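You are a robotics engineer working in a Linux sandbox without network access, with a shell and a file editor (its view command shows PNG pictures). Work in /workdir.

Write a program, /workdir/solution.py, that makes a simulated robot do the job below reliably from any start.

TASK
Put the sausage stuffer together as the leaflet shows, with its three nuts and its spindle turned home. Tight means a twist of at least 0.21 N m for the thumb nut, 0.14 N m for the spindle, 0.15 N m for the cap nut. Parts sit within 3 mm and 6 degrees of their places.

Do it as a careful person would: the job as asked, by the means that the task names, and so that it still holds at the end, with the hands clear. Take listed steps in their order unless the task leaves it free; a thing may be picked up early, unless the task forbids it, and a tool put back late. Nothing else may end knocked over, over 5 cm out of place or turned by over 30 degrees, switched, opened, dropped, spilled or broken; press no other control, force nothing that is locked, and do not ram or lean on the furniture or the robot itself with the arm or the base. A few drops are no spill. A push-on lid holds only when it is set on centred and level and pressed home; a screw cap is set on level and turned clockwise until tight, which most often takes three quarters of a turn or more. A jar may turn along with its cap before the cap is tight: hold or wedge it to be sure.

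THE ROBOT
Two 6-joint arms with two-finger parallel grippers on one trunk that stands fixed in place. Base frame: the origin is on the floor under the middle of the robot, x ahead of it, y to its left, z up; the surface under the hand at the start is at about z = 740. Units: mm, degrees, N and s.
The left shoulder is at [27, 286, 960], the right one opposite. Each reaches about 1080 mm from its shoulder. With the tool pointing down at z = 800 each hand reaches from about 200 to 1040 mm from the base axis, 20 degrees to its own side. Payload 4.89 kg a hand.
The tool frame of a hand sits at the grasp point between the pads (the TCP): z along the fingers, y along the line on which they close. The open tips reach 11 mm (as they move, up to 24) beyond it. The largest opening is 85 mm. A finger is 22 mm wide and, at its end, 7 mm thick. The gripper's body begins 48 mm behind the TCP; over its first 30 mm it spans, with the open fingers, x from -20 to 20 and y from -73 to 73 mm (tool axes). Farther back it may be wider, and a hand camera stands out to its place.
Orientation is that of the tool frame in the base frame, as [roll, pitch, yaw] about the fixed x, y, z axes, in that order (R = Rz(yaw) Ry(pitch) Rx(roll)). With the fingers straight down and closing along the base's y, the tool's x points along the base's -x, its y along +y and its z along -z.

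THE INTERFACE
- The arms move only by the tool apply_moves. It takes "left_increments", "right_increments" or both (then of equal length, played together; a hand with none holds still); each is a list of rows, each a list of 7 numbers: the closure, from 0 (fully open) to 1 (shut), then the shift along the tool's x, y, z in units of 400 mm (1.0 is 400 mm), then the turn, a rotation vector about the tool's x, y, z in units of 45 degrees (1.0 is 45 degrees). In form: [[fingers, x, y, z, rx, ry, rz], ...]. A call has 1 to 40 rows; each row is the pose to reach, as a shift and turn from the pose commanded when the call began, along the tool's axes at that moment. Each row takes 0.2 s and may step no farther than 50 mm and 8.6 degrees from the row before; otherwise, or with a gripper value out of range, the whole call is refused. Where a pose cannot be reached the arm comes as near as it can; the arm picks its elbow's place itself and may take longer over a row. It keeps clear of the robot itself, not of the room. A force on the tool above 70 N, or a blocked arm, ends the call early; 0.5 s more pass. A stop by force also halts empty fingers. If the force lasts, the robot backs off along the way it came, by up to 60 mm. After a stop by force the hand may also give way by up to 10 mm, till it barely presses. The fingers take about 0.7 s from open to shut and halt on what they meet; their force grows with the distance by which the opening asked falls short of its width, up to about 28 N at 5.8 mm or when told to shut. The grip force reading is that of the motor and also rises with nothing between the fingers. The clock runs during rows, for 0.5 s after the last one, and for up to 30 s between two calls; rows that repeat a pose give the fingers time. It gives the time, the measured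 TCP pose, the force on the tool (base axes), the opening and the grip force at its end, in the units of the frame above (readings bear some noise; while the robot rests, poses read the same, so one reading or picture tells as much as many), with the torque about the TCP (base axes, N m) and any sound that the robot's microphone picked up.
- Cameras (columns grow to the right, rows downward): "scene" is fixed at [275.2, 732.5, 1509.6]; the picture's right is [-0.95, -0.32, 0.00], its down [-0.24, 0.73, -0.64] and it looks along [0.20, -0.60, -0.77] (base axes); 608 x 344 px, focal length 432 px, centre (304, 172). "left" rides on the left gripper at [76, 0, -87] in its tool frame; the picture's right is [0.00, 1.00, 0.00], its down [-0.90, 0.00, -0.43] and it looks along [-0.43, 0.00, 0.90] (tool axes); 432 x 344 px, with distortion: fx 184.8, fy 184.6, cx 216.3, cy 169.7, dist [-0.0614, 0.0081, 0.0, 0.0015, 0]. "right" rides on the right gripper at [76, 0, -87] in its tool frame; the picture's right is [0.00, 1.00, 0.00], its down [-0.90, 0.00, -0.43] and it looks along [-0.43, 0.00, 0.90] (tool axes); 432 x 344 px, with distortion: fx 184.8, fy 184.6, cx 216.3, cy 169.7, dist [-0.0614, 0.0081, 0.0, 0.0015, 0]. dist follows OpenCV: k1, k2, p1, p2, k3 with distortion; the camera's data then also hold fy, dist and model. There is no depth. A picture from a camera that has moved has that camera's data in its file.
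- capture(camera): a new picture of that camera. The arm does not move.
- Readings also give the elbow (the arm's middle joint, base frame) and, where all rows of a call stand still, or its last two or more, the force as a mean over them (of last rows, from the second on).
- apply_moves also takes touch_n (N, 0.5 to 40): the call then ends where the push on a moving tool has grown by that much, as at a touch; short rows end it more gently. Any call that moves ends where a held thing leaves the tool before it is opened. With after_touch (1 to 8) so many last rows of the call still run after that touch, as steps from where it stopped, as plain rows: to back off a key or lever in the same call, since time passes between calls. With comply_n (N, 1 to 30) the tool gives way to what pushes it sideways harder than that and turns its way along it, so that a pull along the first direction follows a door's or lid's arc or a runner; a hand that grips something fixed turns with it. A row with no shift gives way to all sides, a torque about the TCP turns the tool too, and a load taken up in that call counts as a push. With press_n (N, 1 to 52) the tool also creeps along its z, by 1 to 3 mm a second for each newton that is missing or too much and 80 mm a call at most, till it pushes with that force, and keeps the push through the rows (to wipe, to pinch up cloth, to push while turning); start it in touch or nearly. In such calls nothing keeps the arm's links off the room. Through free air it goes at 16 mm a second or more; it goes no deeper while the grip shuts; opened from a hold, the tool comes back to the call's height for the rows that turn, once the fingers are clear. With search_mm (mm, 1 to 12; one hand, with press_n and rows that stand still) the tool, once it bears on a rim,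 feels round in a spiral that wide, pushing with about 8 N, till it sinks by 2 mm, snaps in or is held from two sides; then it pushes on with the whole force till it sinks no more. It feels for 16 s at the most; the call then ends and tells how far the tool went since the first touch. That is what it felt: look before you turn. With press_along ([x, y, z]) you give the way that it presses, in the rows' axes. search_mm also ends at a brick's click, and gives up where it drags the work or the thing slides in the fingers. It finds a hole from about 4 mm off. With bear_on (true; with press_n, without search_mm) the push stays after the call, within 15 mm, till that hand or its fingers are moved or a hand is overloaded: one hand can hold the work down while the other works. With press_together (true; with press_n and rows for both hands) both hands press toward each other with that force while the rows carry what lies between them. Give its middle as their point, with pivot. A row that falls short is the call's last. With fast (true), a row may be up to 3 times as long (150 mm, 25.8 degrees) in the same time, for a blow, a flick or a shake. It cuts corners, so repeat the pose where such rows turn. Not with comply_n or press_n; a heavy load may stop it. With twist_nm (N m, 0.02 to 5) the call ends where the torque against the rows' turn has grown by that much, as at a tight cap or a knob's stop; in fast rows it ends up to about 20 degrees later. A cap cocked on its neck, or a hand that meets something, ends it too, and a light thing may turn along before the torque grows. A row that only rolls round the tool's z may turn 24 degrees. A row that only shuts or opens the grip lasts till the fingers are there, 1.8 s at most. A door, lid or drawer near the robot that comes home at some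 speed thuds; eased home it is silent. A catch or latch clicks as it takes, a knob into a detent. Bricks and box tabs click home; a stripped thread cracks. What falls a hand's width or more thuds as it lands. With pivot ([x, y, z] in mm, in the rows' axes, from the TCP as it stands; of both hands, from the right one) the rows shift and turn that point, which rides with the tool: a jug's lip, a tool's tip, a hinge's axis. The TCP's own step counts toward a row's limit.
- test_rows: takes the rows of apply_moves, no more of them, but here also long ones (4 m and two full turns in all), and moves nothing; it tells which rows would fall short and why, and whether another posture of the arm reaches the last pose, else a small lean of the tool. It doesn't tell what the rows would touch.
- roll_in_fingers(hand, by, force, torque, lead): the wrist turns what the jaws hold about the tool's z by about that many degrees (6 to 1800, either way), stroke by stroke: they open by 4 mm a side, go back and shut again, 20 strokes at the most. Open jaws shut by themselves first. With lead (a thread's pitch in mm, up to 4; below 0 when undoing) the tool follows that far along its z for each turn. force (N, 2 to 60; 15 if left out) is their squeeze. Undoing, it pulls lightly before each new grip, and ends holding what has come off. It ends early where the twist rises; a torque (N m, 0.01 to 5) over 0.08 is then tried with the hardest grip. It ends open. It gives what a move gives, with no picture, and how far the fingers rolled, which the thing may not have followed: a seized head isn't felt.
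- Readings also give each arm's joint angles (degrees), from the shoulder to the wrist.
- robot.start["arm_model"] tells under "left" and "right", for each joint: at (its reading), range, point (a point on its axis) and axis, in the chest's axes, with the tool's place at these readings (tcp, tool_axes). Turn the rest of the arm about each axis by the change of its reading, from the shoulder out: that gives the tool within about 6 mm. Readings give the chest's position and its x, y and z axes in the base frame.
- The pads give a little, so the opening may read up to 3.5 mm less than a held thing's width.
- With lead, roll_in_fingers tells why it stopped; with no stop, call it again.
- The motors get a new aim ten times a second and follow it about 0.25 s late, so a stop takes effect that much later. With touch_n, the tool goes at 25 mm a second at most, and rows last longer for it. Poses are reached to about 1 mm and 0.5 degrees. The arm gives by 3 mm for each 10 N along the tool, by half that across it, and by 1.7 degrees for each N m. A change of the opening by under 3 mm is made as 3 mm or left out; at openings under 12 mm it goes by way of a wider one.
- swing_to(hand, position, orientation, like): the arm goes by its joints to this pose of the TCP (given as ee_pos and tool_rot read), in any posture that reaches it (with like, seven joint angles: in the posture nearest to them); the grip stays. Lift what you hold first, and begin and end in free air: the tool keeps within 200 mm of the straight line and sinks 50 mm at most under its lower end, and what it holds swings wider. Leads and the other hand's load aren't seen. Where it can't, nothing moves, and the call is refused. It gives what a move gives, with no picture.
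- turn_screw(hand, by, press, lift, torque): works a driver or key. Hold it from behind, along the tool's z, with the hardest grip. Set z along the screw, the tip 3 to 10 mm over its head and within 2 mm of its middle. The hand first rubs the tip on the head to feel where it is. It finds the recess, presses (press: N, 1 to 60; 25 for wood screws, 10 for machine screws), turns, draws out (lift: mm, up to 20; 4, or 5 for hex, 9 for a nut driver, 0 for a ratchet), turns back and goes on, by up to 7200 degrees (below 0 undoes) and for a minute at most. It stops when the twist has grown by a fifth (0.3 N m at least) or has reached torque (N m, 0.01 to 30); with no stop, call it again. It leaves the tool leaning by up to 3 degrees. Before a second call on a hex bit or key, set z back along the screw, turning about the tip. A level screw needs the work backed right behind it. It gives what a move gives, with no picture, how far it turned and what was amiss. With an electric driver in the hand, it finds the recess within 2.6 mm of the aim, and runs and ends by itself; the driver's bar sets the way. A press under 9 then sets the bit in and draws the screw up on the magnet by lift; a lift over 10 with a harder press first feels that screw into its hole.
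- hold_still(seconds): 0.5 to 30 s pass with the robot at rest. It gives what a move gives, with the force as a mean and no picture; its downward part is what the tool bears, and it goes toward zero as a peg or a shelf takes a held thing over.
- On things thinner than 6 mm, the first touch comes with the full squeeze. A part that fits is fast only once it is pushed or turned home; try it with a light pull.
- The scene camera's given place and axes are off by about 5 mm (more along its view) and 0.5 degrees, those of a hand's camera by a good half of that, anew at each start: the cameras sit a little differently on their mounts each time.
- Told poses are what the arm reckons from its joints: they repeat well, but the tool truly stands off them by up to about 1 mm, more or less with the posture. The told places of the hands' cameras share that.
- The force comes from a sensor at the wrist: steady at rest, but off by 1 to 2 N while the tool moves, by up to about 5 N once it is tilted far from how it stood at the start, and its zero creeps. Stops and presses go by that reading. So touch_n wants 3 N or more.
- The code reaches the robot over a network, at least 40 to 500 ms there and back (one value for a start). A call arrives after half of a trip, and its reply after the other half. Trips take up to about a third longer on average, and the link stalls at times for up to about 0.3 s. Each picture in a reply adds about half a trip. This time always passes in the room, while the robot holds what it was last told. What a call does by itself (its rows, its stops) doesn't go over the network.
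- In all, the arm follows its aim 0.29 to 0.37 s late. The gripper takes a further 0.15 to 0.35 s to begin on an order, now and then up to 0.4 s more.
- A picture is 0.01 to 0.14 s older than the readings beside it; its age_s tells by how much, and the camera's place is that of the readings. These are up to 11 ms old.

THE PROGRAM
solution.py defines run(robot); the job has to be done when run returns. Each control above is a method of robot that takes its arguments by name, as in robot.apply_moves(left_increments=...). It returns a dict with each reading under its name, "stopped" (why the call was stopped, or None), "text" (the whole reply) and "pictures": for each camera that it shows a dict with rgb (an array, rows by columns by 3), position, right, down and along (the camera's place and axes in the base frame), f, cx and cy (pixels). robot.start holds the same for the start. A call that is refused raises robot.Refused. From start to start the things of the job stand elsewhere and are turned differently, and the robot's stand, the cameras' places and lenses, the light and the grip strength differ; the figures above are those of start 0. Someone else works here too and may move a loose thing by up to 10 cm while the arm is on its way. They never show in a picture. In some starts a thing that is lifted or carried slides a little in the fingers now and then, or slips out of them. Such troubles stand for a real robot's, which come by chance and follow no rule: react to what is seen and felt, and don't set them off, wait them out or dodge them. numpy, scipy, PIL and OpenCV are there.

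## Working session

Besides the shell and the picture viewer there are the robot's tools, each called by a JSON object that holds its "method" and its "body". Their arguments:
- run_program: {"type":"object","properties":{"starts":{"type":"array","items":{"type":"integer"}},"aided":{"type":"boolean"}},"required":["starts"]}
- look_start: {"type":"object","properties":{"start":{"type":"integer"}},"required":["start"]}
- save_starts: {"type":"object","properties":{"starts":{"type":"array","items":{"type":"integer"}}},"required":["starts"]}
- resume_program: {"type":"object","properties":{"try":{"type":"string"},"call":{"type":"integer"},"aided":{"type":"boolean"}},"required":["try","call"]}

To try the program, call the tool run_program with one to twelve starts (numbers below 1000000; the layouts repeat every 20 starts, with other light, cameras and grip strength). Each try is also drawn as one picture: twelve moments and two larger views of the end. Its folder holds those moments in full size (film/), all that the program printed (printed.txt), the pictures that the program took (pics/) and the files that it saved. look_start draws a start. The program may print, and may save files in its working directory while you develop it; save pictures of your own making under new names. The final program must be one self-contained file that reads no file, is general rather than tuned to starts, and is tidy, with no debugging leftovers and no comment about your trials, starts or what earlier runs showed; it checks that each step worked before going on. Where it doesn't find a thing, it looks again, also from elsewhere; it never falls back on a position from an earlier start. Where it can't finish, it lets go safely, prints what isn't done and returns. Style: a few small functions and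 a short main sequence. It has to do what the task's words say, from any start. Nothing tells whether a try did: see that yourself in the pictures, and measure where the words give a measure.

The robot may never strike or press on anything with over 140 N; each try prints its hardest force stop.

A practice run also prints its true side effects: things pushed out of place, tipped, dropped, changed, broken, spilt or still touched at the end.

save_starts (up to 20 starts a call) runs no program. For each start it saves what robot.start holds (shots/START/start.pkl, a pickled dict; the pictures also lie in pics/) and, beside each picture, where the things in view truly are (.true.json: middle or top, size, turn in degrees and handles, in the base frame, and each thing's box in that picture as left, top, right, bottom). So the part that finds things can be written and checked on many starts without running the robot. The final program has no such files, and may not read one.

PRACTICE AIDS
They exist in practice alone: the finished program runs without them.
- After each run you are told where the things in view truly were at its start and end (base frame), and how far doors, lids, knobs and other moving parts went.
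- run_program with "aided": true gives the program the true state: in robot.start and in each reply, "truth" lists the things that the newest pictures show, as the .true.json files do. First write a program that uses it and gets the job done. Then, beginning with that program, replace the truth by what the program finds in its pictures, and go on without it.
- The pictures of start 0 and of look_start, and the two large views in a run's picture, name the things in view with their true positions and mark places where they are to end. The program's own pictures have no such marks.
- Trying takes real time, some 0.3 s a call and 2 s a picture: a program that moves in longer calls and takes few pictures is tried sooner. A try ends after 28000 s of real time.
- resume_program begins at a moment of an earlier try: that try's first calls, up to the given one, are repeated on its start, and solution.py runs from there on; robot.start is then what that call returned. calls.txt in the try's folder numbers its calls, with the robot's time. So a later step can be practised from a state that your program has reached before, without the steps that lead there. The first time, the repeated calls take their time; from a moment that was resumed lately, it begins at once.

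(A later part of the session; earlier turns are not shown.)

```bash
cd /workdir && cat build.sh && wc -l src/*.py dev/*.py && cat src/a_geom.py src/b_parts.py
```

```text
#!/bin/bash
# build.sh [dev files...]
cd /workdir; cat src/*.py > solution.py; for f in "$@"; do cat dev/$f.py >> solution.py; done; python3 -m py_compile solution.py
  184 src/a_geom.py
  121 src/b_parts.py
  123 src/c_vision.py
   80 src/d_spot.py
  103 src/e_arm.py
  147 src/f_bench.py
  237 src/g_steps.py
   70 dev/base0.py
   71 dev/ef.py
   44 dev/harness.py
   58 dev/log.py
   37 dev/off.py
    5 dev/sv.py
   57 dev/t1.py
   33 dev/t2.py
   19 dev/t3.py
   45 dev/t4.py
   10 dev/t5.py
   39 dev/tl.py
   31 dev/vt.py
 1514 total
"""Puts the sausage stuffer together in the order of its leaflet.

Every part is a small model of boxes and cylinders. Colour tells roughly where it lies, the model's
edges are then fitted to the hand cameras' pictures, on the table, in the fingers and once in place.
Poses are 4 x 4 matrices; units are mm, degrees, N and N m.
"""
import cv2
import numpy as np
from scipy.spatial.transform import Rotation

X, Y, Z = np.eye(3)
TABLE = 740.0
TRAY = TABLE + 4


class Failed(Exception):
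    """A step didn't work."""


# ---------------------------------------------------------------- geometry

def unit(v):
    return v / (np.linalg.norm(v, axis=-1, keepdims=True) + 1e-12)


def heading(degrees):
    return np.array([np.cos(np.radians(degrees)), np.sin(np.radians(degrees)), 0.0])


def azimuth(v):
    return np.degrees(np.arctan2(v[1], v[0]))


def shift(*v):
    pose = np.eye(4)
    pose[:3, 3] = np.hstack(v)
    return pose


def turn(vector):
    pose = np.eye(4)
    pose[:3, :3] = cv2.Rodrigues(np.radians(np.asarray(vector, float)))[0]
    return pose


def turn_of(pose):
    return Rotation.from_matrix(pose[:3, :3]).as_rotvec(degrees=True)


def place_of(pose):
    return pose[:3, 3].copy()


def inverse(pose):
    return np.linalg.inv(pose)


def carry(pose, points):
    return points @ pose[:3, :3].T + pose[:3, 3]


def swing(a, b):
    """The shortest turn that takes direction a to direction b, as a rotation vector."""
    axis = np.cross(a, b)
    return unit(axis) * np.degrees(np.arctan2(np.linalg.norm(axis), a @ b))


def downward(place, yaw, lean=(0, 0, 0)):
    """The tool pose with the fingers down and the camera on the side `yaw`, then leant."""
    return shift(place) @ turn(lean) @ turn(Z * (yaw + 180)) @ turn(Y * 180)


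class Solid:
    """A box, or a cylinder along its own z with a bore and a taper."""

    def __init__(self, pose, half, bore=None, taper=0.0):
        self.pose, self.half, self.bore, self.taper = pose, np.array(half, float), bore, taper

    def moved(self, pose):
        return Solid(pose @ self.pose, self.half, self.bore, self.taper)

    def distance(self, points):
        q = carry(inverse(self.pose), points)
        d = np.abs(q) - self.half
        if self.bore is not None:
            r = np.hypot(q[..., 0], q[..., 1])
            d = np.stack([np.maximum(r - self.half[0], self.bore - r if self.bore else -99), d[..., 2]], -1)
        return np.linalg.norm(np.maximum(d, 0), axis=-1) + np.minimum(d.max(-1), 0)

    def skin(self, spacing=5.5):
        """Points all over the solid's surface."""
        steps = [np.linspace(-half, half, int(2 * half / spacing) + 2) for half in self.half]
        points = carry(self.pose, np.stack(np.meshgrid(*steps), -1).reshape(-1, 3))
        depth = -self.distance(points)
        return points[(depth > -0.5) & (depth < (0.5 if self.bore is None else spacing))]

    def hides(self, points, eye):
        """Whether the solid stands between each point and the eye."""
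        back = inverse(self.pose)
        p = carry(back, points)
        d = carry(back, eye) - p + 1e-9
        half = self.half - min(0.4 + abs(self.taper), self.half.min() / 2)
        ends = np.sort([(-half - p) / d, (half - p) / d], axis=0)
        first, last = np.maximum(ends[0].max(1), 0), np.minimum(ends[1].min(1), 1)
        if self.bore is None:
            return first < last
        p, d = p[:, :2], d[:, :2]
        middle = -(p * d).sum(1) / (d * d).sum(1)
        span = np.sqrt(np.maximum(middle ** 2 - ((p * p).sum(1) - half[0] ** 2) / (d * d).sum(1), 0))
        first, last = np.maximum(first, middle - span), np.minimum(last, middle + span)
        widest = np.maximum(*(np.linalg.norm(p + d * t[:, None], axis=1) for t in (first, last)))
        return (first < last) & (widest > self.bore + 0.4)

    def edges(self, eye):
        """Rows of point, direction and 1 for an outline or 0 for a crease, as seen from the eye."""
        eye = carry(inverse(self.pose), eye)
        rows = np.vstack(self._box_edges(eye) if self.bore is None else self._round_edges(eye))
        return np.column_stack([carry(self.pose, rows[:, :3]), rows[:, 3:6] @ self.pose[:3, :3].T, rows[:, 6]])

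    @staticmethod
    def _line(a, b, outline):
        count = int(np.clip(np.linalg.norm(b - a) / 3, 2, 24))
        t = (np.arange(count)[:, None] + 0.7) / (count + 0.4)
        return np.column_stack([a + (b - a) * t, np.tile([*unit(b - a), outline], (count, 1))])

    def _box_edges(self, eye):
        lines = []
        for i, j, k in ((0, 1, 2), (1, 2, 0), (2, 0, 1)):
            for s, t in ((1, 1), (1, -1), (-1, 1), (-1, -1)):
                a, b = np.zeros((2, 3))
                a[[i, j, k]], b[[i, j, k]] = self.half[[i, j, k]] * [[-1, s, t], [1, s, t]]
                faces = int(s * eye[j] > self.half[j]) + int(t * eye[k] > self.half[k])
                if faces:
                    lines.append(self._line(a, b, faces == 1))
        return lines or [np.zeros((0, 7))]

    def _round_edges(self, eye):
        radius, _, height = self.half
        lines = []
        for end in (-1, 1):
            for r, outward in ((radius + end * self.taper, 1), (self.bore, -1))[:1 + (self.bore > 0)]:
                angle = np.linspace(0, 2 * np.pi, int(np.clip(2 * r, 12, 60)), endpoint=False)
                c, s, zero = np.cos(angle), np.sin(angle), 0 * angle
                wall, face = outward * (c * eye[0] + s * eye[1] - r) > 0, end * eye[2] > height
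                lines.append(np.column_stack([r * c, r * s, zero + end * height, -s, c, zero, wall != face])[wall | face])
        away = np.hypot(eye[0], eye[1])
        for side in (-1, 1) if away > radius + 1 else ():
            out = heading(azimuth(eye) + side * np.degrees(np.arccos(radius / away)))
            lines.append(self._line(out * (radius - self.taper) - Z * height, out * (radius + self.taper) + Z * height, 1))
        return lines


def box(x0, x1, y0, y1, z0, z1):
    return Solid(shift((x0 + x1) / 2, (y0 + y1) / 2, (z0 + z1) / 2), np.abs([x1 - x0, y1 - y0, z1 - z0]) / 2)


def cylinder(z0, z1, radius, bore=0.0, taper=0.0, x=0.0):
    return Solid(shift(x, 0, (z0 + z1) / 2), (radius, radius, (z1 - z0) / 2), bore, taper)


def moved(solids, pose):
    return [solid.moved(pose) for solid in solids]


def middle_of(solids):
    return np.average([place_of(solid.pose) for solid in solids], axis=0, weights=[solid.half.prod() for solid in solids])


def skin_of(solids):
    return np.vstack([solid.skin() for solid in solids])


def gaps(points, solids, within=30):
    """The least distance from the points to each of the solids that are near."""
    low, high = points.min(0), points.max(0)
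    near = [solid for solid in solids if solid.distance((low + high) / 2) < np.linalg.norm(high - low) / 2 + within]
    return np.array([within] + [solid.distance(points).min() for solid in near])


def apart(a, b):
    """How far two poses' origins are from each other, and the angle between their z axes."""
    return np.linalg.norm(place_of(a) - place_of(b)), np.linalg.norm(swing(a[:3, 2], b[:3, 2]))


# ---------------------------------------------------------------- the parts
# The stand's frame: origin on the table under the barrel, x toward a rod, the outlet along -y.
# Each part's frame: z along the way it is put on, origin at the end that goes first.

ROD = 66.0
OUTLET = shift(0, -68, 32) @ turn(X * 90)
TRAY_SOLIDS = [box(-160, 160, -140, 140, 0, 4)] + [
    solid for s in (-1, 1) for solid in (box(s * 156, s * 160, -140, 140, 0, 14), box(-160, 160, s * 136, s * 140, 0, 14))]
SHAPES = {
    "stand": [box(-89.7, 89.7, -94.7, 59.7, 3, 11), cylinder(11, 52, 46), cylinder(52, 62.5, 46, 40.8),
              cylinder(51, 52, 11.5), cylinder(-23, 0, 17.1, 11.8).moved(OUTLET)]
    + [solid for s in (-1, 1) for solid in (
        cylinder(11, 158, 6.5, x=s * ROD), cylinder(158, 186, 3.7, x=s * ROD),
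        box(s * 20, s * 32, -73.6, -66, 11, 41), box(s * 20, s * 32, -87, -79.3, 11, 41))],
    "tube": [cylinder(0.5, 25.7, 10.3), cylinder(25.7, 29, 16), cylinder(29, 105.7, 8.86, taper=-0.75), cylinder(106.4, 106.5, 5.8)],
    "clip": [box(-25.5, 25.5, -2.5, 2.5, 30, 58), box(-25.5, -11, -2.5, 2.5, 0, 30), box(11, 25.5, -2.5, 2.5, 0, 30)],
    "ring": [cylinder(0, 5, 39.8, 29.8)],
    "barrel": [cylinder(0, 85, 39.8, 37.3), cylinder(1, 55, 37.4)],
    "piston": [cylinder(0, 14, 36.5), cylinder(14, 38, 9.8)],
    "cover": [cylinder(0, 6, 36.5, 12), cylinder(6, 10, 42.8, 12), cylinder(10, 21.5, 19.6, 12)],
    "yoke": [box(-82, 82, -15, 15, 0, 16), cylinder(15.9, 16, 7.4)] + [cylinder(15.9, 16, 4.4, x=s * ROD) for s in (-1, 1)],
    "thumb nut": [cylinder(0, 13, 14.3, 4.1)],
    "spindle": [cylinder(0, 58, 6.4), cylinder(58, 72, 13.5), cylinder(72, 87, 5.8), cylinder(87, 98, 3.7)],
    "hand grip": [cylinder(0, 11, 36.3, 30), cylinder(0, 5, 30.1, 13.4), cylinder(0, 16, 13.5, 7.6)],
    "cap nut": [cylinder(0, 17, 12.9)],
    "blue tray": TRAY_SOLIDS + [box(-92, -78, -95, -35, 4, 18), box(-108, -104, 10, 110, 4, 12), box(-66, -62, 10, 110, 4, 12),
                                box(20, 26, -79, -49, 4, 25), box(92, 98, -79, -49, 4, 25)],
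    "green tray": TRAY_SOLIDS + [cylinder(4, 24, 12, 8.5).moved(shift(0, -5, 0))],
}


def lying(height, middle):
    return shift(0, 0, height) @ turn(Y * 90) @ shift(0, 0, -middle)


def is_lying(pose):
    return abs(pose[2, 2]) < 0.5


# Hue, saturation and brightness: the usual value of each and how far it strays.
COLOURS = {
    "red": (5, 7, 0.8, 0.25, 0.6, 0.6), "orange": (18.5, 5, 0.73, 0.13, 0.75, 0.4), "yellow": (44, 8, 0.78, 0.2, 0.7, 0.5),
    "white": (35, 999, 0.15, 0.14, 0.9, 0.35), "black": (30, 999, 0.17, 0.15, 0.25, 0.2), "steel": (35, 60, 0.15, 0.15, 0.5, 0.4),
    "meat": (11, 7, 0.5, 0.15, 0.4, 0.2), "blue": (225, 30, 0.45, 0.3, 0.5, 0.5), "green": (110, 35, 0.4, 0.28, 0.45, 0.5),
    "wood": (31, 9, 0.53, 0.16, 0.55, 0.45),
}

# Each thing's colour, and the ways it may rest: pose over the table, height of its clearest outline,
# and the turn about the vertical after which it looks the same.
ON_TRAY = shift(0, 0, 4)
LOOKS = {
    "stand": ("red", [(np.eye(4), 10.5, 360)]),
    "blue tray": ("blue", [(np.eye(4), 12, 180)]),
    "green tray": ("green", [(np.eye(4), 12, 180)]),
    "barrel": ("meat", [(ON_TRAY, 88, 0)]),
    "ring": ("orange", [(shift(0, 0, 12), 16.5, 0)]),
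    "piston": ("white", [(ON_TRAY, 17, 0)]),
    "cover": ("red", [(ON_TRAY, 13, 0)]),
    "yoke": ("red", [(shift(0, 0, 3), 17, 180)]),
    "hand grip": ("black", [(ON_TRAY, 14, 0)]),
    "tube": ("white", [(lying(20, 53), 20, 360)]),
    "clip": ("yellow", [(ON_TRAY, 61, 180)]),
    "thumb nut": ("yellow", [(ON_TRAY, 16, 0)]),
    "cap nut": ("yellow", [(ON_TRAY, 20, 0)]),
    "spindle": ("steel", [(lying(17, 49), 17, 360), (ON_TRAY, 75, 0)]),
}


# The leaflet's steps: the part, its seat in the stand's frame, and how deep it goes in before it is turned.
STEPS = [
    ("tube", OUTLET @ shift(0, 0, -25.5), 25.5), ("clip", shift(0, -76.45, 14), 27), ("ring", shift(0, 0, 52), 10.5),
    ("barrel", shift(0, 0, 57), 5.5), ("piston", shift(0, 0, 112), 30), ("cover", shift(0, 0, 136), 6),
    ("yoke", shift(0, 0, 158), 28), ("thumb nut", shift(ROD, 0, 174), 4.5), ("thumb nut", shift(-ROD, 0, 174), 4.5),
    ("spindle", shift(0, 0, 150.6), 12), ("hand grip", shift(0, 0, 223), 26), ("cap nut", shift(0, 0, 239), 2.5),
]
# Pitch, and a twist with a margin over the one asked for. Each thread takes six turns.
THREADS = {"thumb nut": (1.25, 0.3), "spindle": (2.0, 0.22), "cap nut": (1.25, 0.21)}
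THREAD_TURNS = 6

# The width between the pads, and places for the finger tips in the part's frame, the best first.
END_GRIPS = {
    "clip": (5, [(0, 0, 42)]), "ring": (10.5, [(0, 34.8, 1.2), (0, -34.8, 1.2)]),
    "barrel": (79.5, [(0, 0, 55), (0, 0, 66)]), "piston": (22, [(0, 0, 20)]), "cover": (39.7, [(0, 0, 12)]),
    "yoke": (30, [(x, 0, z) for z in (3, 7, 11) for x in (0, -22, 22)]), "thumb nut": (29.8, [(0, 0, 3), (0, 0, 7)]),
    "spindle": (27.7, [(0, 0, 59)]), "hand grip": (75, [(0, 0, 2), (0, 0, 5)]), "cap nut": (26.6, [(0, 0, 4), (0, 0, 8)]),
}
SIDE_GRIPS = {
    "tube": (18, [(depth, 0, z) for depth in (8, 5) for z in (62, 68, 76, 84)]),
    "spindle": (13, [(depth, 0, z) for depth in (7, 4) for z in (32, 40, 24, 16)]),
}


def tip_reach(opening):
    """How far the finger tips stand beyond the TCP."""
    return 11 + 57.15 * (np.sqrt(1 - (opening / 114.3 - 0.0924) ** 2) - 0.759)


def hand_solids(opening):
    """Fingers, knuckles, body and, last, the camera, in the tool's frame."""
    tip, pad = tip_reach(opening), opening / 2
    return [solid for s in (-1, 1) for solid in (
        box(-11, 11, s * pad, s * (pad + 7), tip - 11, tip), box(-11, 11, s * pad, s * (pad + 13), tip - 38, tip - 11),
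        box(-17, 17, s * (pad + 1.5), s * (pad + 31), -48, tip - 40))] + [
        box(-20, 20, -45 - pad * 0.66, 45 + pad * 0.66, -96, -48), cylinder(-240, -96, 40),
        box(-54, -30, -16, 16, -116, -80), box(38, 98, -20, 20, -125, -80)]


def grips(name, from_side):
    """The part's width and the tool's poses for holding it, in its frame."""
    width, places = (SIDE_GRIPS if from_side else END_GRIPS)[name]
    ways = [turn(Y * -90) @ turn(Z * yaw) for yaw in (180, 0)] if from_side else [np.eye(4)]
    return width, [shift(place) @ way @ downward(Z * tip_reach(width), 0) for way in ways for place in places]


def stances(name, pose, grip):
    """The tool's poses for a grip on a part at `pose`, wherever the part looks the same."""
    if is_lying(grip):
        return [min((pose @ turn(Z * spin) @ grip for spin in np.arange(0, 360, 0.5)), key=lambda tool: tool[2, 2])]
    return [pose @ turn(Z * spin) @ grip for spin in range(0, 360, 180 if name in ("clip", "yoke") else 15)]
```

```bash
cd /workdir && cat src/c_vision.py src/d_spot.py
```

```text
# ---------------------------------------------------------------- fitting models to pictures

CAMERA = shift(76, 0, -86.6) @ turn(Z * 90) @ turn(X * -25.5)


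class View:
    """A hand camera's picture, with the tool's pose and opening when it was taken."""

    def __init__(self, picture, mount, tool, opening):
        self.rgb, self.mount, self.tool = picture["rgb"], mount, tool
        self.hand = moved(hand_solids(opening)[:-2], tool)
        self.focal = np.array([picture["f"], picture["fy"]])
        self.centre = np.array([picture["cx"], picture["cy"]]) - 0.5
        self.lens = picture["dist"]
        self.smooth = cv2.GaussianBlur(np.sqrt(self.rgb.astype(np.float32) / 255), (0, 0), 0.6)
        self.free = self.free_pixels()

    def camera(self, mount=None):
        mount = self.mount if mount is None else mount
        return self.tool @ CAMERA @ shift(mount[:3]) @ turn(mount[3:])

    def free_pixels(self):
        """A mask of the picture that is 0 on the hand and at the border."""
        free = np.zeros(self.rgb.shape[:2], np.float32)
        free[1:-1, 1:-1] = 1
        for solid in self.hand[:-1]:
            corners = carry(solid.pose, solid.half * (np.indices((2, 2, 2)).reshape(3, -1).T * 2 - 1))
            cv2.fillConvexPoly(free, cv2.convexHull(self.pixels(corners).astype(np.int32)), 0)
        return cv2.blur(cv2.erode(free, np.ones((11, 11))), (5, 5))

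    def pixels(self, points, mount=None):
        q = carry(inverse(self.camera(mount)), points)
        x, y = np.clip(np.moveaxis(q[..., :2] / np.maximum(q[..., 2:], 1), -1, 0), -2.5, 2.5)
        k1, k2, p1, p2, k3 = self.lens
        r2 = x * x + y * y
        gain = 1 + r2 * (k1 + r2 * (k2 + r2 * k3))
        bent = [x * gain + 2 * p1 * x * y + p2 * (r2 + 2 * x * x), y * gain + p1 * (r2 + 2 * y * y) + 2 * p2 * x * y]
        return np.stack(bent, -1) * self.focal + self.centre

    def shows(self, points, solids=()):
        """Whether each point is in the picture and not behind the hand or one of the solids."""
        pixels = self.pixels(points)
        seen = ((pixels > 4) & (pixels < np.array(self.rgb.shape[1::-1]) - 5)).all(-1)
        for solid in [*solids, *self.hand]:
            seen[seen] = ~solid.hides(points[seen], place_of(self.camera()))
        return seen

    def sample(self, image, pixels):
        pixels = pixels.astype(np.float32)
        return cv2.remap(image, pixels[..., 0], pixels[..., 1], cv2.INTER_LINEAR, borderMode=cv2.BORDER_REPLICATE)


def visible_edges(view, solids, others):
    """Points on the solids' visible edges, the edges' directions in the picture, and weights."""
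    rows = np.vstack([solid.edges(place_of(view.camera())) for solid in solids])
    rows = rows[view.shows(rows[:, :3], [*solids, *others])]
    if not len(rows):
        return [], [], []
    pixels = view.pixels(rows[:, :3])
    along = unit(view.pixels(rows[:, :3] + rows[:, 3:6] * 0.2) - pixels)
    outline = rows[:, 6] > 0
    apart = pixels[:, None] - pixels[outline]
    across = np.abs(apart[..., 0] * along[:, None, 1] - apart[..., 1] * along[:, None, 0])
    crowded = ((across < 2.5) & (np.linalg.norm(apart, axis=-1) < 5) & (np.abs(along @ along[outline].T) > 0.9)).any(1)
    keep = outline | ~crowded
    return rows[keep, :3], along[keep], np.where(outline, 1.0, 0.3)[keep]


def nearest_edges(view, pixels, along, reach):
    """The strongest colour edge within `reach` pixels across each model edge: place, normal, clearness."""
    normal = along[:, ::-1] * [-1, 1]
    steps = np.arange(-reach - 1, reach + 1.01, 0.25)
    lines = pixels[:, None] + normal[:, None] * steps[:, None]
    profile = sum(view.sample(view.smooth, lines + k * along[:, None]) for k in (-1, 0, 1)) / 3
    slope = np.linalg.norm(profile[:, 4:] - profile[:, :-4], axis=2)
    before, here, after, steps = slope[:, :-2], slope[:, 1:-1], slope[:, 2:], steps[3:-3]
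    peaks = here * (here >= before) * (here > after) * np.exp(-0.5 * (steps / reach) ** 2)
    best = np.arange(len(pixels)), peaks.argmax(1)
    fine = (before[best] - after[best]) / (before[best] - 2 * here[best] + after[best] - 1e-9) / 8
    offset = steps[best[1]] + np.clip(fine, -0.25, 0.25)
    return pixels + normal * offset[:, None], normal, np.clip((peaks[best] - 0.015) / 0.04, 0, 1)


def fit(solids, pose, views, spread, others=(), reaches=(5, 3, 2, 1.5), axes=np.eye(4), mount_spread=1e-3):
    """Moves the solids from `pose` till their edges lie on those in the views.

    `spread` is how far they may shift along and turn about `axes`. With a `mount_spread` the camera's
    seat on the hand is corrected too. Gives the pose and the share of the edges that were met.
    """
    pivot = shift(carry(pose, middle_of(solids)) - place_of(axes)) @ axes
    stiffness = 0.5 / np.hstack([spread, np.ones(6) * mount_spread]) ** 2
    change = np.zeros(12)

    def posed(x):
        return pivot @ shift(x[:3]) @ turn(x[3:6]) @ inverse(pivot) @ pose

    def misses(x):
        return np.hstack([((view.pixels(carry(posed(x), points), view.mount + x[6:] - change[6:]) - found) * normal).sum(1)
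                          for view, points, found, normal in matches])

    for reach in reaches:
        matches, weights, clear = [], [], []
        for view in views:
            points, along, weight = visible_edges(view, moved(solids, posed(change)), others)
            if len(points):
                found, normal, clearness = nearest_edges(view, view.pixels(points), along, reach)
                matches.append((view, carry(inverse(posed(change)), points), found, normal))
                weights, clear = np.hstack([weights, weight]), np.hstack([clear, clearness])
        if len(weights) < 12:
            return pose, 0.0
        miss, step = misses(change), np.zeros(12)
        slopes = np.column_stack([(misses(change + 0.01 * axis) - miss) / 0.01 if k < 1e5 else 0 * miss
                                  for axis, k in zip(np.eye(12), stiffness)])
        for width in (1.0, 0.7, 0.5, 0.4, 0.4, 0.4):
            trust = weights * clear / (1 + ((miss + slopes @ step) / (width * reach)) ** 2) ** 2
            step = -np.linalg.solve(slopes.T @ (slopes * trust[:, None]) + np.diag(stiffness),
                                    slopes.T @ (trust * miss) + stiffness * change)
        change = change + step
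        views[0].mount += step[6:]
    met = clear * np.exp(-0.5 * ((miss + slopes @ step) / 0.7) ** 2)
    return posed(change), float(weights @ met / weights.sum())


# ---------------------------------------------------------------- finding things on the table

def likeness(rgb, *colours):
    """How much each pixel looks like one of the colours, from 0 to 1."""
    usual, stray = np.reshape([COLOURS[colour] for colour in colours], (-1, 1, 1, 3, 2)).transpose(4, 0, 1, 2, 3)
    off = cv2.cvtColor(cv2.GaussianBlur(rgb.astype(np.float32) / 255, (0, 0), 0.6), cv2.COLOR_RGB2HSV) - usual
    off[..., 0] = (off[..., 0] + 180) % 360 - 180
    return (1 / (1 + np.square(np.square(off / stray)))).prod(-1).max(0).astype(np.float32)


def edge_field(image):
    """The edges of a picture as vectors at twice their angle, so that light or dark doesn't count."""
    image = cv2.GaussianBlur(image, (0, 0), 0.8)
    gx, gy = (np.atleast_3d(cv2.Sobel(image, cv2.CV_32F, *order)) / 8 for order in ((1, 0), (0, 1)))
    field = np.dstack([(gx * gx - gy * gy).sum(2), 2 * (gx * gy).sum(2)])
    return field / (np.linalg.norm(field, axis=2, keepdims=True) + 0.02 ** 2)


def plane(xs, ys, z):
    return np.dstack([*np.meshgrid(xs, ys), np.full((len(ys), len(xs)), z)])


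def from_above(views, grid, colour):
    """The views laid together on a level grid: maps of the edges, the colour, and the bare table or tray."""
    maps, weights = 0, 1e-9
    for view in views:
        pixels = view.pixels(grid)
        weight = view.sample(view.free, pixels) * (300 / np.linalg.norm(grid - place_of(view.camera()), axis=-1)) ** 4
        tints = np.dstack([likeness(view.rgb, colour), likeness(view.rgb, "wood", "blue", "green")])
        layers = np.dstack([edge_field(view.sample(view.smooth, pixels)), view.sample(tints, pixels)])
        maps, weights = maps + layers * weight[..., None], weights + weight[..., None]
    return cv2.split((maps / weights).astype(np.float32))


def match(maps, shadow):
    """How well a thing's shadow agrees with the maps, for each place in them."""
    edges = edge_field(shadow * 0.08)
    around = cv2.dilate(shadow, np.ones((7, 7))) - shadow
    outline = sum(cv2.filter2D(maps[k], -1, edges[..., k]) for k in (0, 1)) / np.linalg.norm(edges, axis=2).sum()
    colour = cv2.filter2D(maps[2], -1, shadow / shadow.sum() - 0.7 * around / around.sum())
    bare = cv2.filter2D(maps[3], -1, around / around.sum())
    return (np.maximum(colour, 0) + 0.1) * (np.maximum(outline, 0) + 0.15) * np.minimum(bare * 2.5, 1)


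def spot(name, views, area, count):
    """Rough poses of a thing by its colour and its outline from above, each with its score."""
    colour, rests = LOOKS[name]
    found = []
    for rest, level, period in rests:
        solids = moved(SHAPES[name], rest)
        radius = max(np.linalg.norm(solid.pose[:2, 3]) + solid.half.max() * 1.2 for solid in solids)
        cell = max(radius / 28, 1.4)
        half = int(radius / cell) + 5
        steps = np.arange(-half, half + 1) * cell
        depth = np.min([solid.distance(plane(steps, steps, z)) for solid in solids for z in np.arange(level, 0, -3)], 0)
        shadow = np.clip(0.5 - np.where(depth < 0, -cell, depth) / cell, 0, 1).astype(np.float32)
        grid = plane(*(np.arange(low, high, cell) for low, high in area.T), TABLE + level)
        maps, yaws = from_above(views, grid, colour), np.arange(-90, max(period, 5) - 90, 5.0)
        scores = np.array([match(maps, cv2.warpAffine(shadow, cv2.getRotationMatrix2D((half, half), -yaw, 1), shadow.shape)) for yaw in yaws])
        for _ in range(count):
            k, row, column = np.unravel_index(scores.argmax(), scores.shape)
            found.append((float(scores.max()), shift(grid[row, column, :2], TABLE) @ turn(Z * yaws[k]) @ rest))
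            alike = np.cos(np.radians(yaws - yaws[k]) * 360 / max(period, 5)) > -0.5
            scores[alike[:, None, None] & (np.linalg.norm(grid - grid[row, column], axis=-1) < radius * 0.7)] = 0
    return sorted(found, key=lambda entry: -entry[0])[:count]


def recognise(name, views, area, others=(), count=3):
    """The thing's likely poses within the area, fitted to the views, each with how sure it is, the surest first."""
    found = []
    for score, rough in spot(name, views, area, count):
        tilt = 6 if is_lying(rough) else 1e-3
        for pitch in (-7, 0, 7) if is_lying(rough) else (0,):
            middle = shift(middle_of(SHAPES[name]))
            start = rough @ middle @ turn(Y * pitch) @ inverse(middle)
            pose, quality = fit(SHAPES[name], start, views, [6, 6, 4, tilt, tilt, 5], others)
            found.append((quality * score, pose))
    return sorted(found, key=lambda entry: -entry[0])
```

```bash
cd /workdir && cat src/e_arm.py src/f_bench.py
```

```text
# ---------------------------------------------------------------- moving an arm

class Arm:
    """One arm, moved to poses in the base frame, and the part that it holds."""

    def __init__(self, robot, side):
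        self.robot, self.side, self.sign = robot, side, 1 if side == "left" else -1
        self.mount, self.stand = np.zeros(6), None
        self.closure, self.part, self.held, self.width = 0.0, None, None, None
        self.read(robot.start)

    def read(self, reply):
        self.pose = shift(reply[self.side + "_ee_pos"])
        self.pose[:3, :3] = Rotation.from_euler("xyz", reply[self.side + "_tool_rot"], degrees=True).as_matrix()
        self.aim = self.pose
        self.opening, self.force = reply[self.side + "_width"], np.array(reply[self.side + "_contact_force"])
        return reply

    def wrist(self, pose):
        """The pose's lean, its yaw, and the wrist's angle for it, which is 0 with the camera toward the arm."""
        lean = swing(-Z, pose[:3, 2])
        out = pose[:2, 3] - [60, 420 * self.sign]
        middle = azimuth(out) + self.sign * np.degrees(np.arcsin(133 / max(np.linalg.norm(out), 140))) + 180
        angle = (azimuth((turn(-lean) @ pose)[:3, 0]) - middle + 180) % 360 - 180
        return lean, middle + angle, angle

    def over(self, place, angle=0):
        """The pose with the fingers down at a place and the wrist at that angle."""
        _, yaw, now = self.wrist(downward(place, 0))
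        return downward(place, yaw - now + angle)

    def path(self, goal):
        """Poses on a straight line to the goal that keep the wrist within its range."""
        (lean0, yaw0, _), (lean1, yaw1, _) = self.wrist(self.aim), self.wrist(goal)
        start, way = place_of(self.aim), place_of(goal) - place_of(self.aim)
        count = int(max(np.linalg.norm(way) / 40, (abs(yaw1 - yaw0) + np.linalg.norm(lean1 - lean0)) / 8)) + 1
        return [downward(start + way * t, yaw0 + (yaw1 - yaw0) * t, lean0 + (lean1 - lean0) * t)
                for t in np.arange(1, count + 1) / count]

    def play(self, poses, **options):
        """Runs through the poses; tells whether nothing stopped the arm."""
        steps = [inverse(self.aim) @ pose for pose in poses]
        rows = [[self.closure, *map(float, place_of(step) / 400), *map(float, turn_of(step) / 45)] for step in steps]
        reply = self.read(self.robot.apply_moves(**{self.side + "_increments": rows}, **options))
        if self.part and self.opening < self.width - 3:
            part, self.part = self.part, None
            raise Failed(f"the {part} slipped out of the fingers")
        return not reply["stopped"]

    def move(self, goal, rest=0, **options):
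        """Goes straight to the goal; tells whether it got there without a touch."""
        poses = self.path(goal)
        while poses:
            batch, poses = poses[:18], poses[18:]
            if not self.play(batch + ([] if poses else batch[-1:] * rest), **options):
                if options:
                    return False
                raise Failed(f"the {self.side} arm was stopped on its way")
            if apart(self.pose, batch[-1])[0] > 12:
                raise Failed(f"the {self.side} arm doesn't reach its aim")
            if poses or not rest:
                self.aim = batch[-1]
        return True

    def slide(self, way, **options):
        return self.move(shift(way) @ self.aim, **options)

    def approach(self, goal):
        """Goes slowly to a goal near other things, and corrects what is left."""
        if not self.move(goal, touch_n=7):
            raise Failed(f"something is in the {self.side} hand's way")
        for _ in range(3):
            self.move(goal, rest=2)
            left = inverse(goal) @ self.pose
            if max(np.linalg.norm(place_of(left)), np.linalg.norm(turn_of(left))) < 0.35:
                break

    def press(self, way, force, poses=None, **options):
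        """Pushes along a direction of the base frame."""
        self.play(poses or [self.aim] * 3, press_n=force, press_along=(way @ self.aim[:3, :3]).tolist(), **options)

    def fingers(self, opening):
        self.closure = float(np.clip(1 - opening / 85, 0, 1))
        self.play([self.aim] * 2)

    def let_go(self, play=7):
        self.part = None
        self.fingers(self.opening + 2 * play)

    def roll(self, degrees, pitch, torque):
        """Screws on what is between the jaws; gives how far the fingers rolled and why they stopped."""
        reply = self.read(self.robot.roll_in_fingers(hand=self.side, by=degrees, lead=pitch, torque=torque))
        self.closure = float(np.clip(1 - self.opening / 85, 0, 1))
        return reply["fingers rolled"], reply["stopped"]

    def load(self):
        """The held part's solids, in the tool's frame."""
        return moved(SHAPES[self.part], self.held) if self.part else []

    def look(self):
        return View(self.robot.capture(camera=self.side)["pictures"][self.side], self.mount, self.pose, self.opening)


# ---------------------------------------------------------------- what is on the table

WORK_AREA = np.array([[140.0, -560.0], [900.0, 780.0]])
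OVER_LOOSE_THINGS = TABLE + 120
LEVEL = [4, 4, 0.5, 1e-3, 1e-3, 4]


class Bench:
    """The arms, the loose things as they were last seen, and the stand with what is built on it."""

    def __init__(self, robot):
        self.arms = Arm(robot, "left"), Arm(robot, "right")
        self.wanted = [name for name, _, _ in STEPS]
        self.built = list(SHAPES["stand"])
        self.loose, self.misses, self.surveys, self.taken_from = [], [], 0, None

    def other(self, arm):
        return self.arms[arm is self.arms[0]]

    def stuffer(self, arm):
        return moved(self.built, arm.stand)

    def obstacles(self, arm):
        table = box(0, 1200, -900, 900, 0, TABLE)
        return [table, *self.stuffer(arm), *(solid for name, pose in self.loose for solid in moved(SHAPES[name], pose))]

    def safe_height(self, arm):
        """The TCP's height at which the hand and its load pass over everything."""
        top = TABLE + skin_of(self.built)[:, 2].max()
        return top + 25 + skin_of(hand_solids(arm.opening)[:1] + arm.load())[:, 2].max()

    def rise(self, arm):
        if arm.aim[2, 3] < self.safe_height(arm):
            arm.slide(Z * (self.safe_height(arm) - arm.aim[2, 3]))

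    def travel(self, arm, goal):
        """Goes to the place over the goal at a safe height."""
        self.rise(arm)
        arm.move(shift(Z * max(self.safe_height(arm) - goal[2, 3], 0)) @ goal, rest=3)

    def park(self, arm):
        place = np.array([400, 100 + 480 * arm.sign, TABLE + 330])
        if np.linalg.norm(place_of(arm.pose) - place) > 10:
            self.travel(arm, arm.over(place))

    def descend(self, arm, goal):
        """Goes to the goal, but no lower than over the loose things; by way of a safe height unless it is near."""
        goal = shift(Z * max(OVER_LOOSE_THINGS - goal[2, 3], 0)) @ goal
        hand, things = skin_of(hand_solids(arm.opening) + arm.load()), self.stuffer(arm)
        if apart(arm.aim, goal)[0] > 60 or min(gaps(carry(pose, hand), things).min() for pose in arm.path(goal)) < 12:
            self.travel(arm, goal)
            if gaps(carry(goal, hand), things).min() < 12:
                return
            if gaps(carry(goal, hand), things, 120).min() < 120 and not arm.move(goal, touch_n=7):
                raise Failed(f"something is in the {arm.side} hand's way")
        arm.move(goal, rest=3)

    def view(self, arm, place, angle):
        """A picture from a place, or from as little above it as the stand allows."""
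        hand, goal = skin_of(hand_solids(arm.opening) + arm.load()), arm.over(place, angle)
        while gaps(carry(goal, hand), self.stuffer(arm)).min() < 12:
            goal = shift(Z * 15) @ goal
        self.descend(arm, goal)
        return arm.look()

    def overview(self, arm):
        """Four pictures of the arm's side of the table, from other places each time."""
        self.park(self.other(arm))
        dx, dy, yaw = ((0, 0, 180), (-50, -50, 155), (50, 50, 205))[self.surveys % 3]
        views = []
        for x, y in ((420, 360), (560, 360), (560, 140), (420, 140)):
            self.travel(arm, downward([x + dx, 140 + y * arm.sign + dy, TABLE + 290], yaw))
            views.append(arm.look())
        return views

    def measure_stand(self, arm, views):
        """Finds the stand in the views, then takes its place and the camera's seat from straight above it."""
        guesses = [fit(self.built, pose, views, LEVEL) for _, pose in spot("stand", views, WORK_AREA, 3)]
        arm.stand = max(guesses, key=lambda guess: guess[1])[0]
        place = place_of(arm.stand) * [1, 1, 0] + Z * (self.safe_height(arm) + 10)
        views = [self.view(arm, place, angle) for angle in (-100, 0, 100)]
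        arm.stand, quality = fit(self.built, arm.stand, views, LEVEL, reaches=(7, 5, 4, 3, 2, 1.5, 1.5), mount_spread=[4, 4, 6, 0.5, 0.5, 0.5])
        if quality < 0.3:
            arm.stand = None
            raise Failed("the stand wasn't found")

    def stand_in_place(self, arm, view):
        """Whether the view shows the stand where it was measured."""
        pose, quality = fit(self.built, arm.stand, [view], LEVEL, moved(arm.load(), view.tool))
        return quality > 0.25 and apart(pose, arm.stand)[0] < 2 and np.linalg.norm(turn_of(inverse(arm.stand) @ pose)) < 1.5

    def survey(self):
        """Looks over the whole table with both hands and notes the stand, the trays and the parts still wanted."""
        views = []
        for arm in self.arms[::-1]:
            arm.fingers(85)
            own = self.overview(arm)
            if arm.stand is None or not self.stand_in_place(arm, own[-1]):
                self.measure_stand(arm, own)
            views += own
        self.surveys += 1
        self.loose, taken = [], self.stuffer(self.arms[0])
        for name in LOOKS:
            count = 1 if "tray" in name else self.wanted.count(name)
            guesses = recognise(name, views, WORK_AREA, count=4) if count else []
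            for sure, pose in sorted(guesses, key=lambda guess: -guess[0] * self.doubt(name, guess[1])):
                solids = moved(SHAPES[name], pose)
                if count and sure > 0.05 and gaps(middle_of(solids)[None], taken).min() > 6:
                    count -= 1
                    self.loose.append((name, pose @ turn(Z * 180 * ("tray" in name and pose[0, 0] < 0))))
                    taken = taken + solids * ("tray" not in name)

    def doubt(self, name, pose):
        """A factor that halves each time a closer look didn't find the part at this place."""
        return 0.5 ** sum(missed == name and apart(pose, place)[0] < 30 for missed, place in self.misses)

    def close_views(self, arm, name, pose):
        """Two pictures of a part from opposite sides, across it if it is long."""
        middle = middle_of(moved(SHAPES[name], pose))
        place = np.array([*middle[:2], max(OVER_LOOSE_THINGS, middle[2] + 100)])
        across = arm.wrist(downward(place, azimuth(pose[:3, 2]) + 90))[2] if is_lying(pose) else 90
        angles = np.clip([across % 180, across % 180 - 180], -150, 150)
        return [self.view(arm, place, angle) for angle in sorted(angles, key=lambda a: abs(a - arm.wrist(arm.aim)[2]))]

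    def locate(self, name):
        """The exact pose of a loose part, and the arm on its side."""
        if name not in dict(self.loose):
            raise Failed(f"the {name} wasn't found")
        _, guess = self.loose.pop([found for found, _ in self.loose].index(name))
        for _ in range(3):
            middle = middle_of(moved(SHAPES[name], guess))
            arm = self.arms[int(middle[1] < self.arms[0].stand[1, 3])]
            self.park(self.other(arm))
            arm.fingers(85)
            views = self.close_views(arm, name, guess)
            found = [(sure, np.linalg.norm(middle_of(moved(SHAPES[name], pose)) - middle), pose)
                     for sure, pose in recognise(name, views, middle[:2] + [[-170], [170]], self.stuffer(arm))]
            sure, off, pose = max(found, key=lambda entry: entry[0] / (1 + entry[1] / 250))
            if sure < 0.1:
                break
            if off < 20 and abs(pose[:3, 2] @ guess[:3, 2]) > 0.85:
                return arm, pose
            guess = pose
        self.misses.append((name, guess))
        raise Failed(f"the {name} isn't where it was seen")
```

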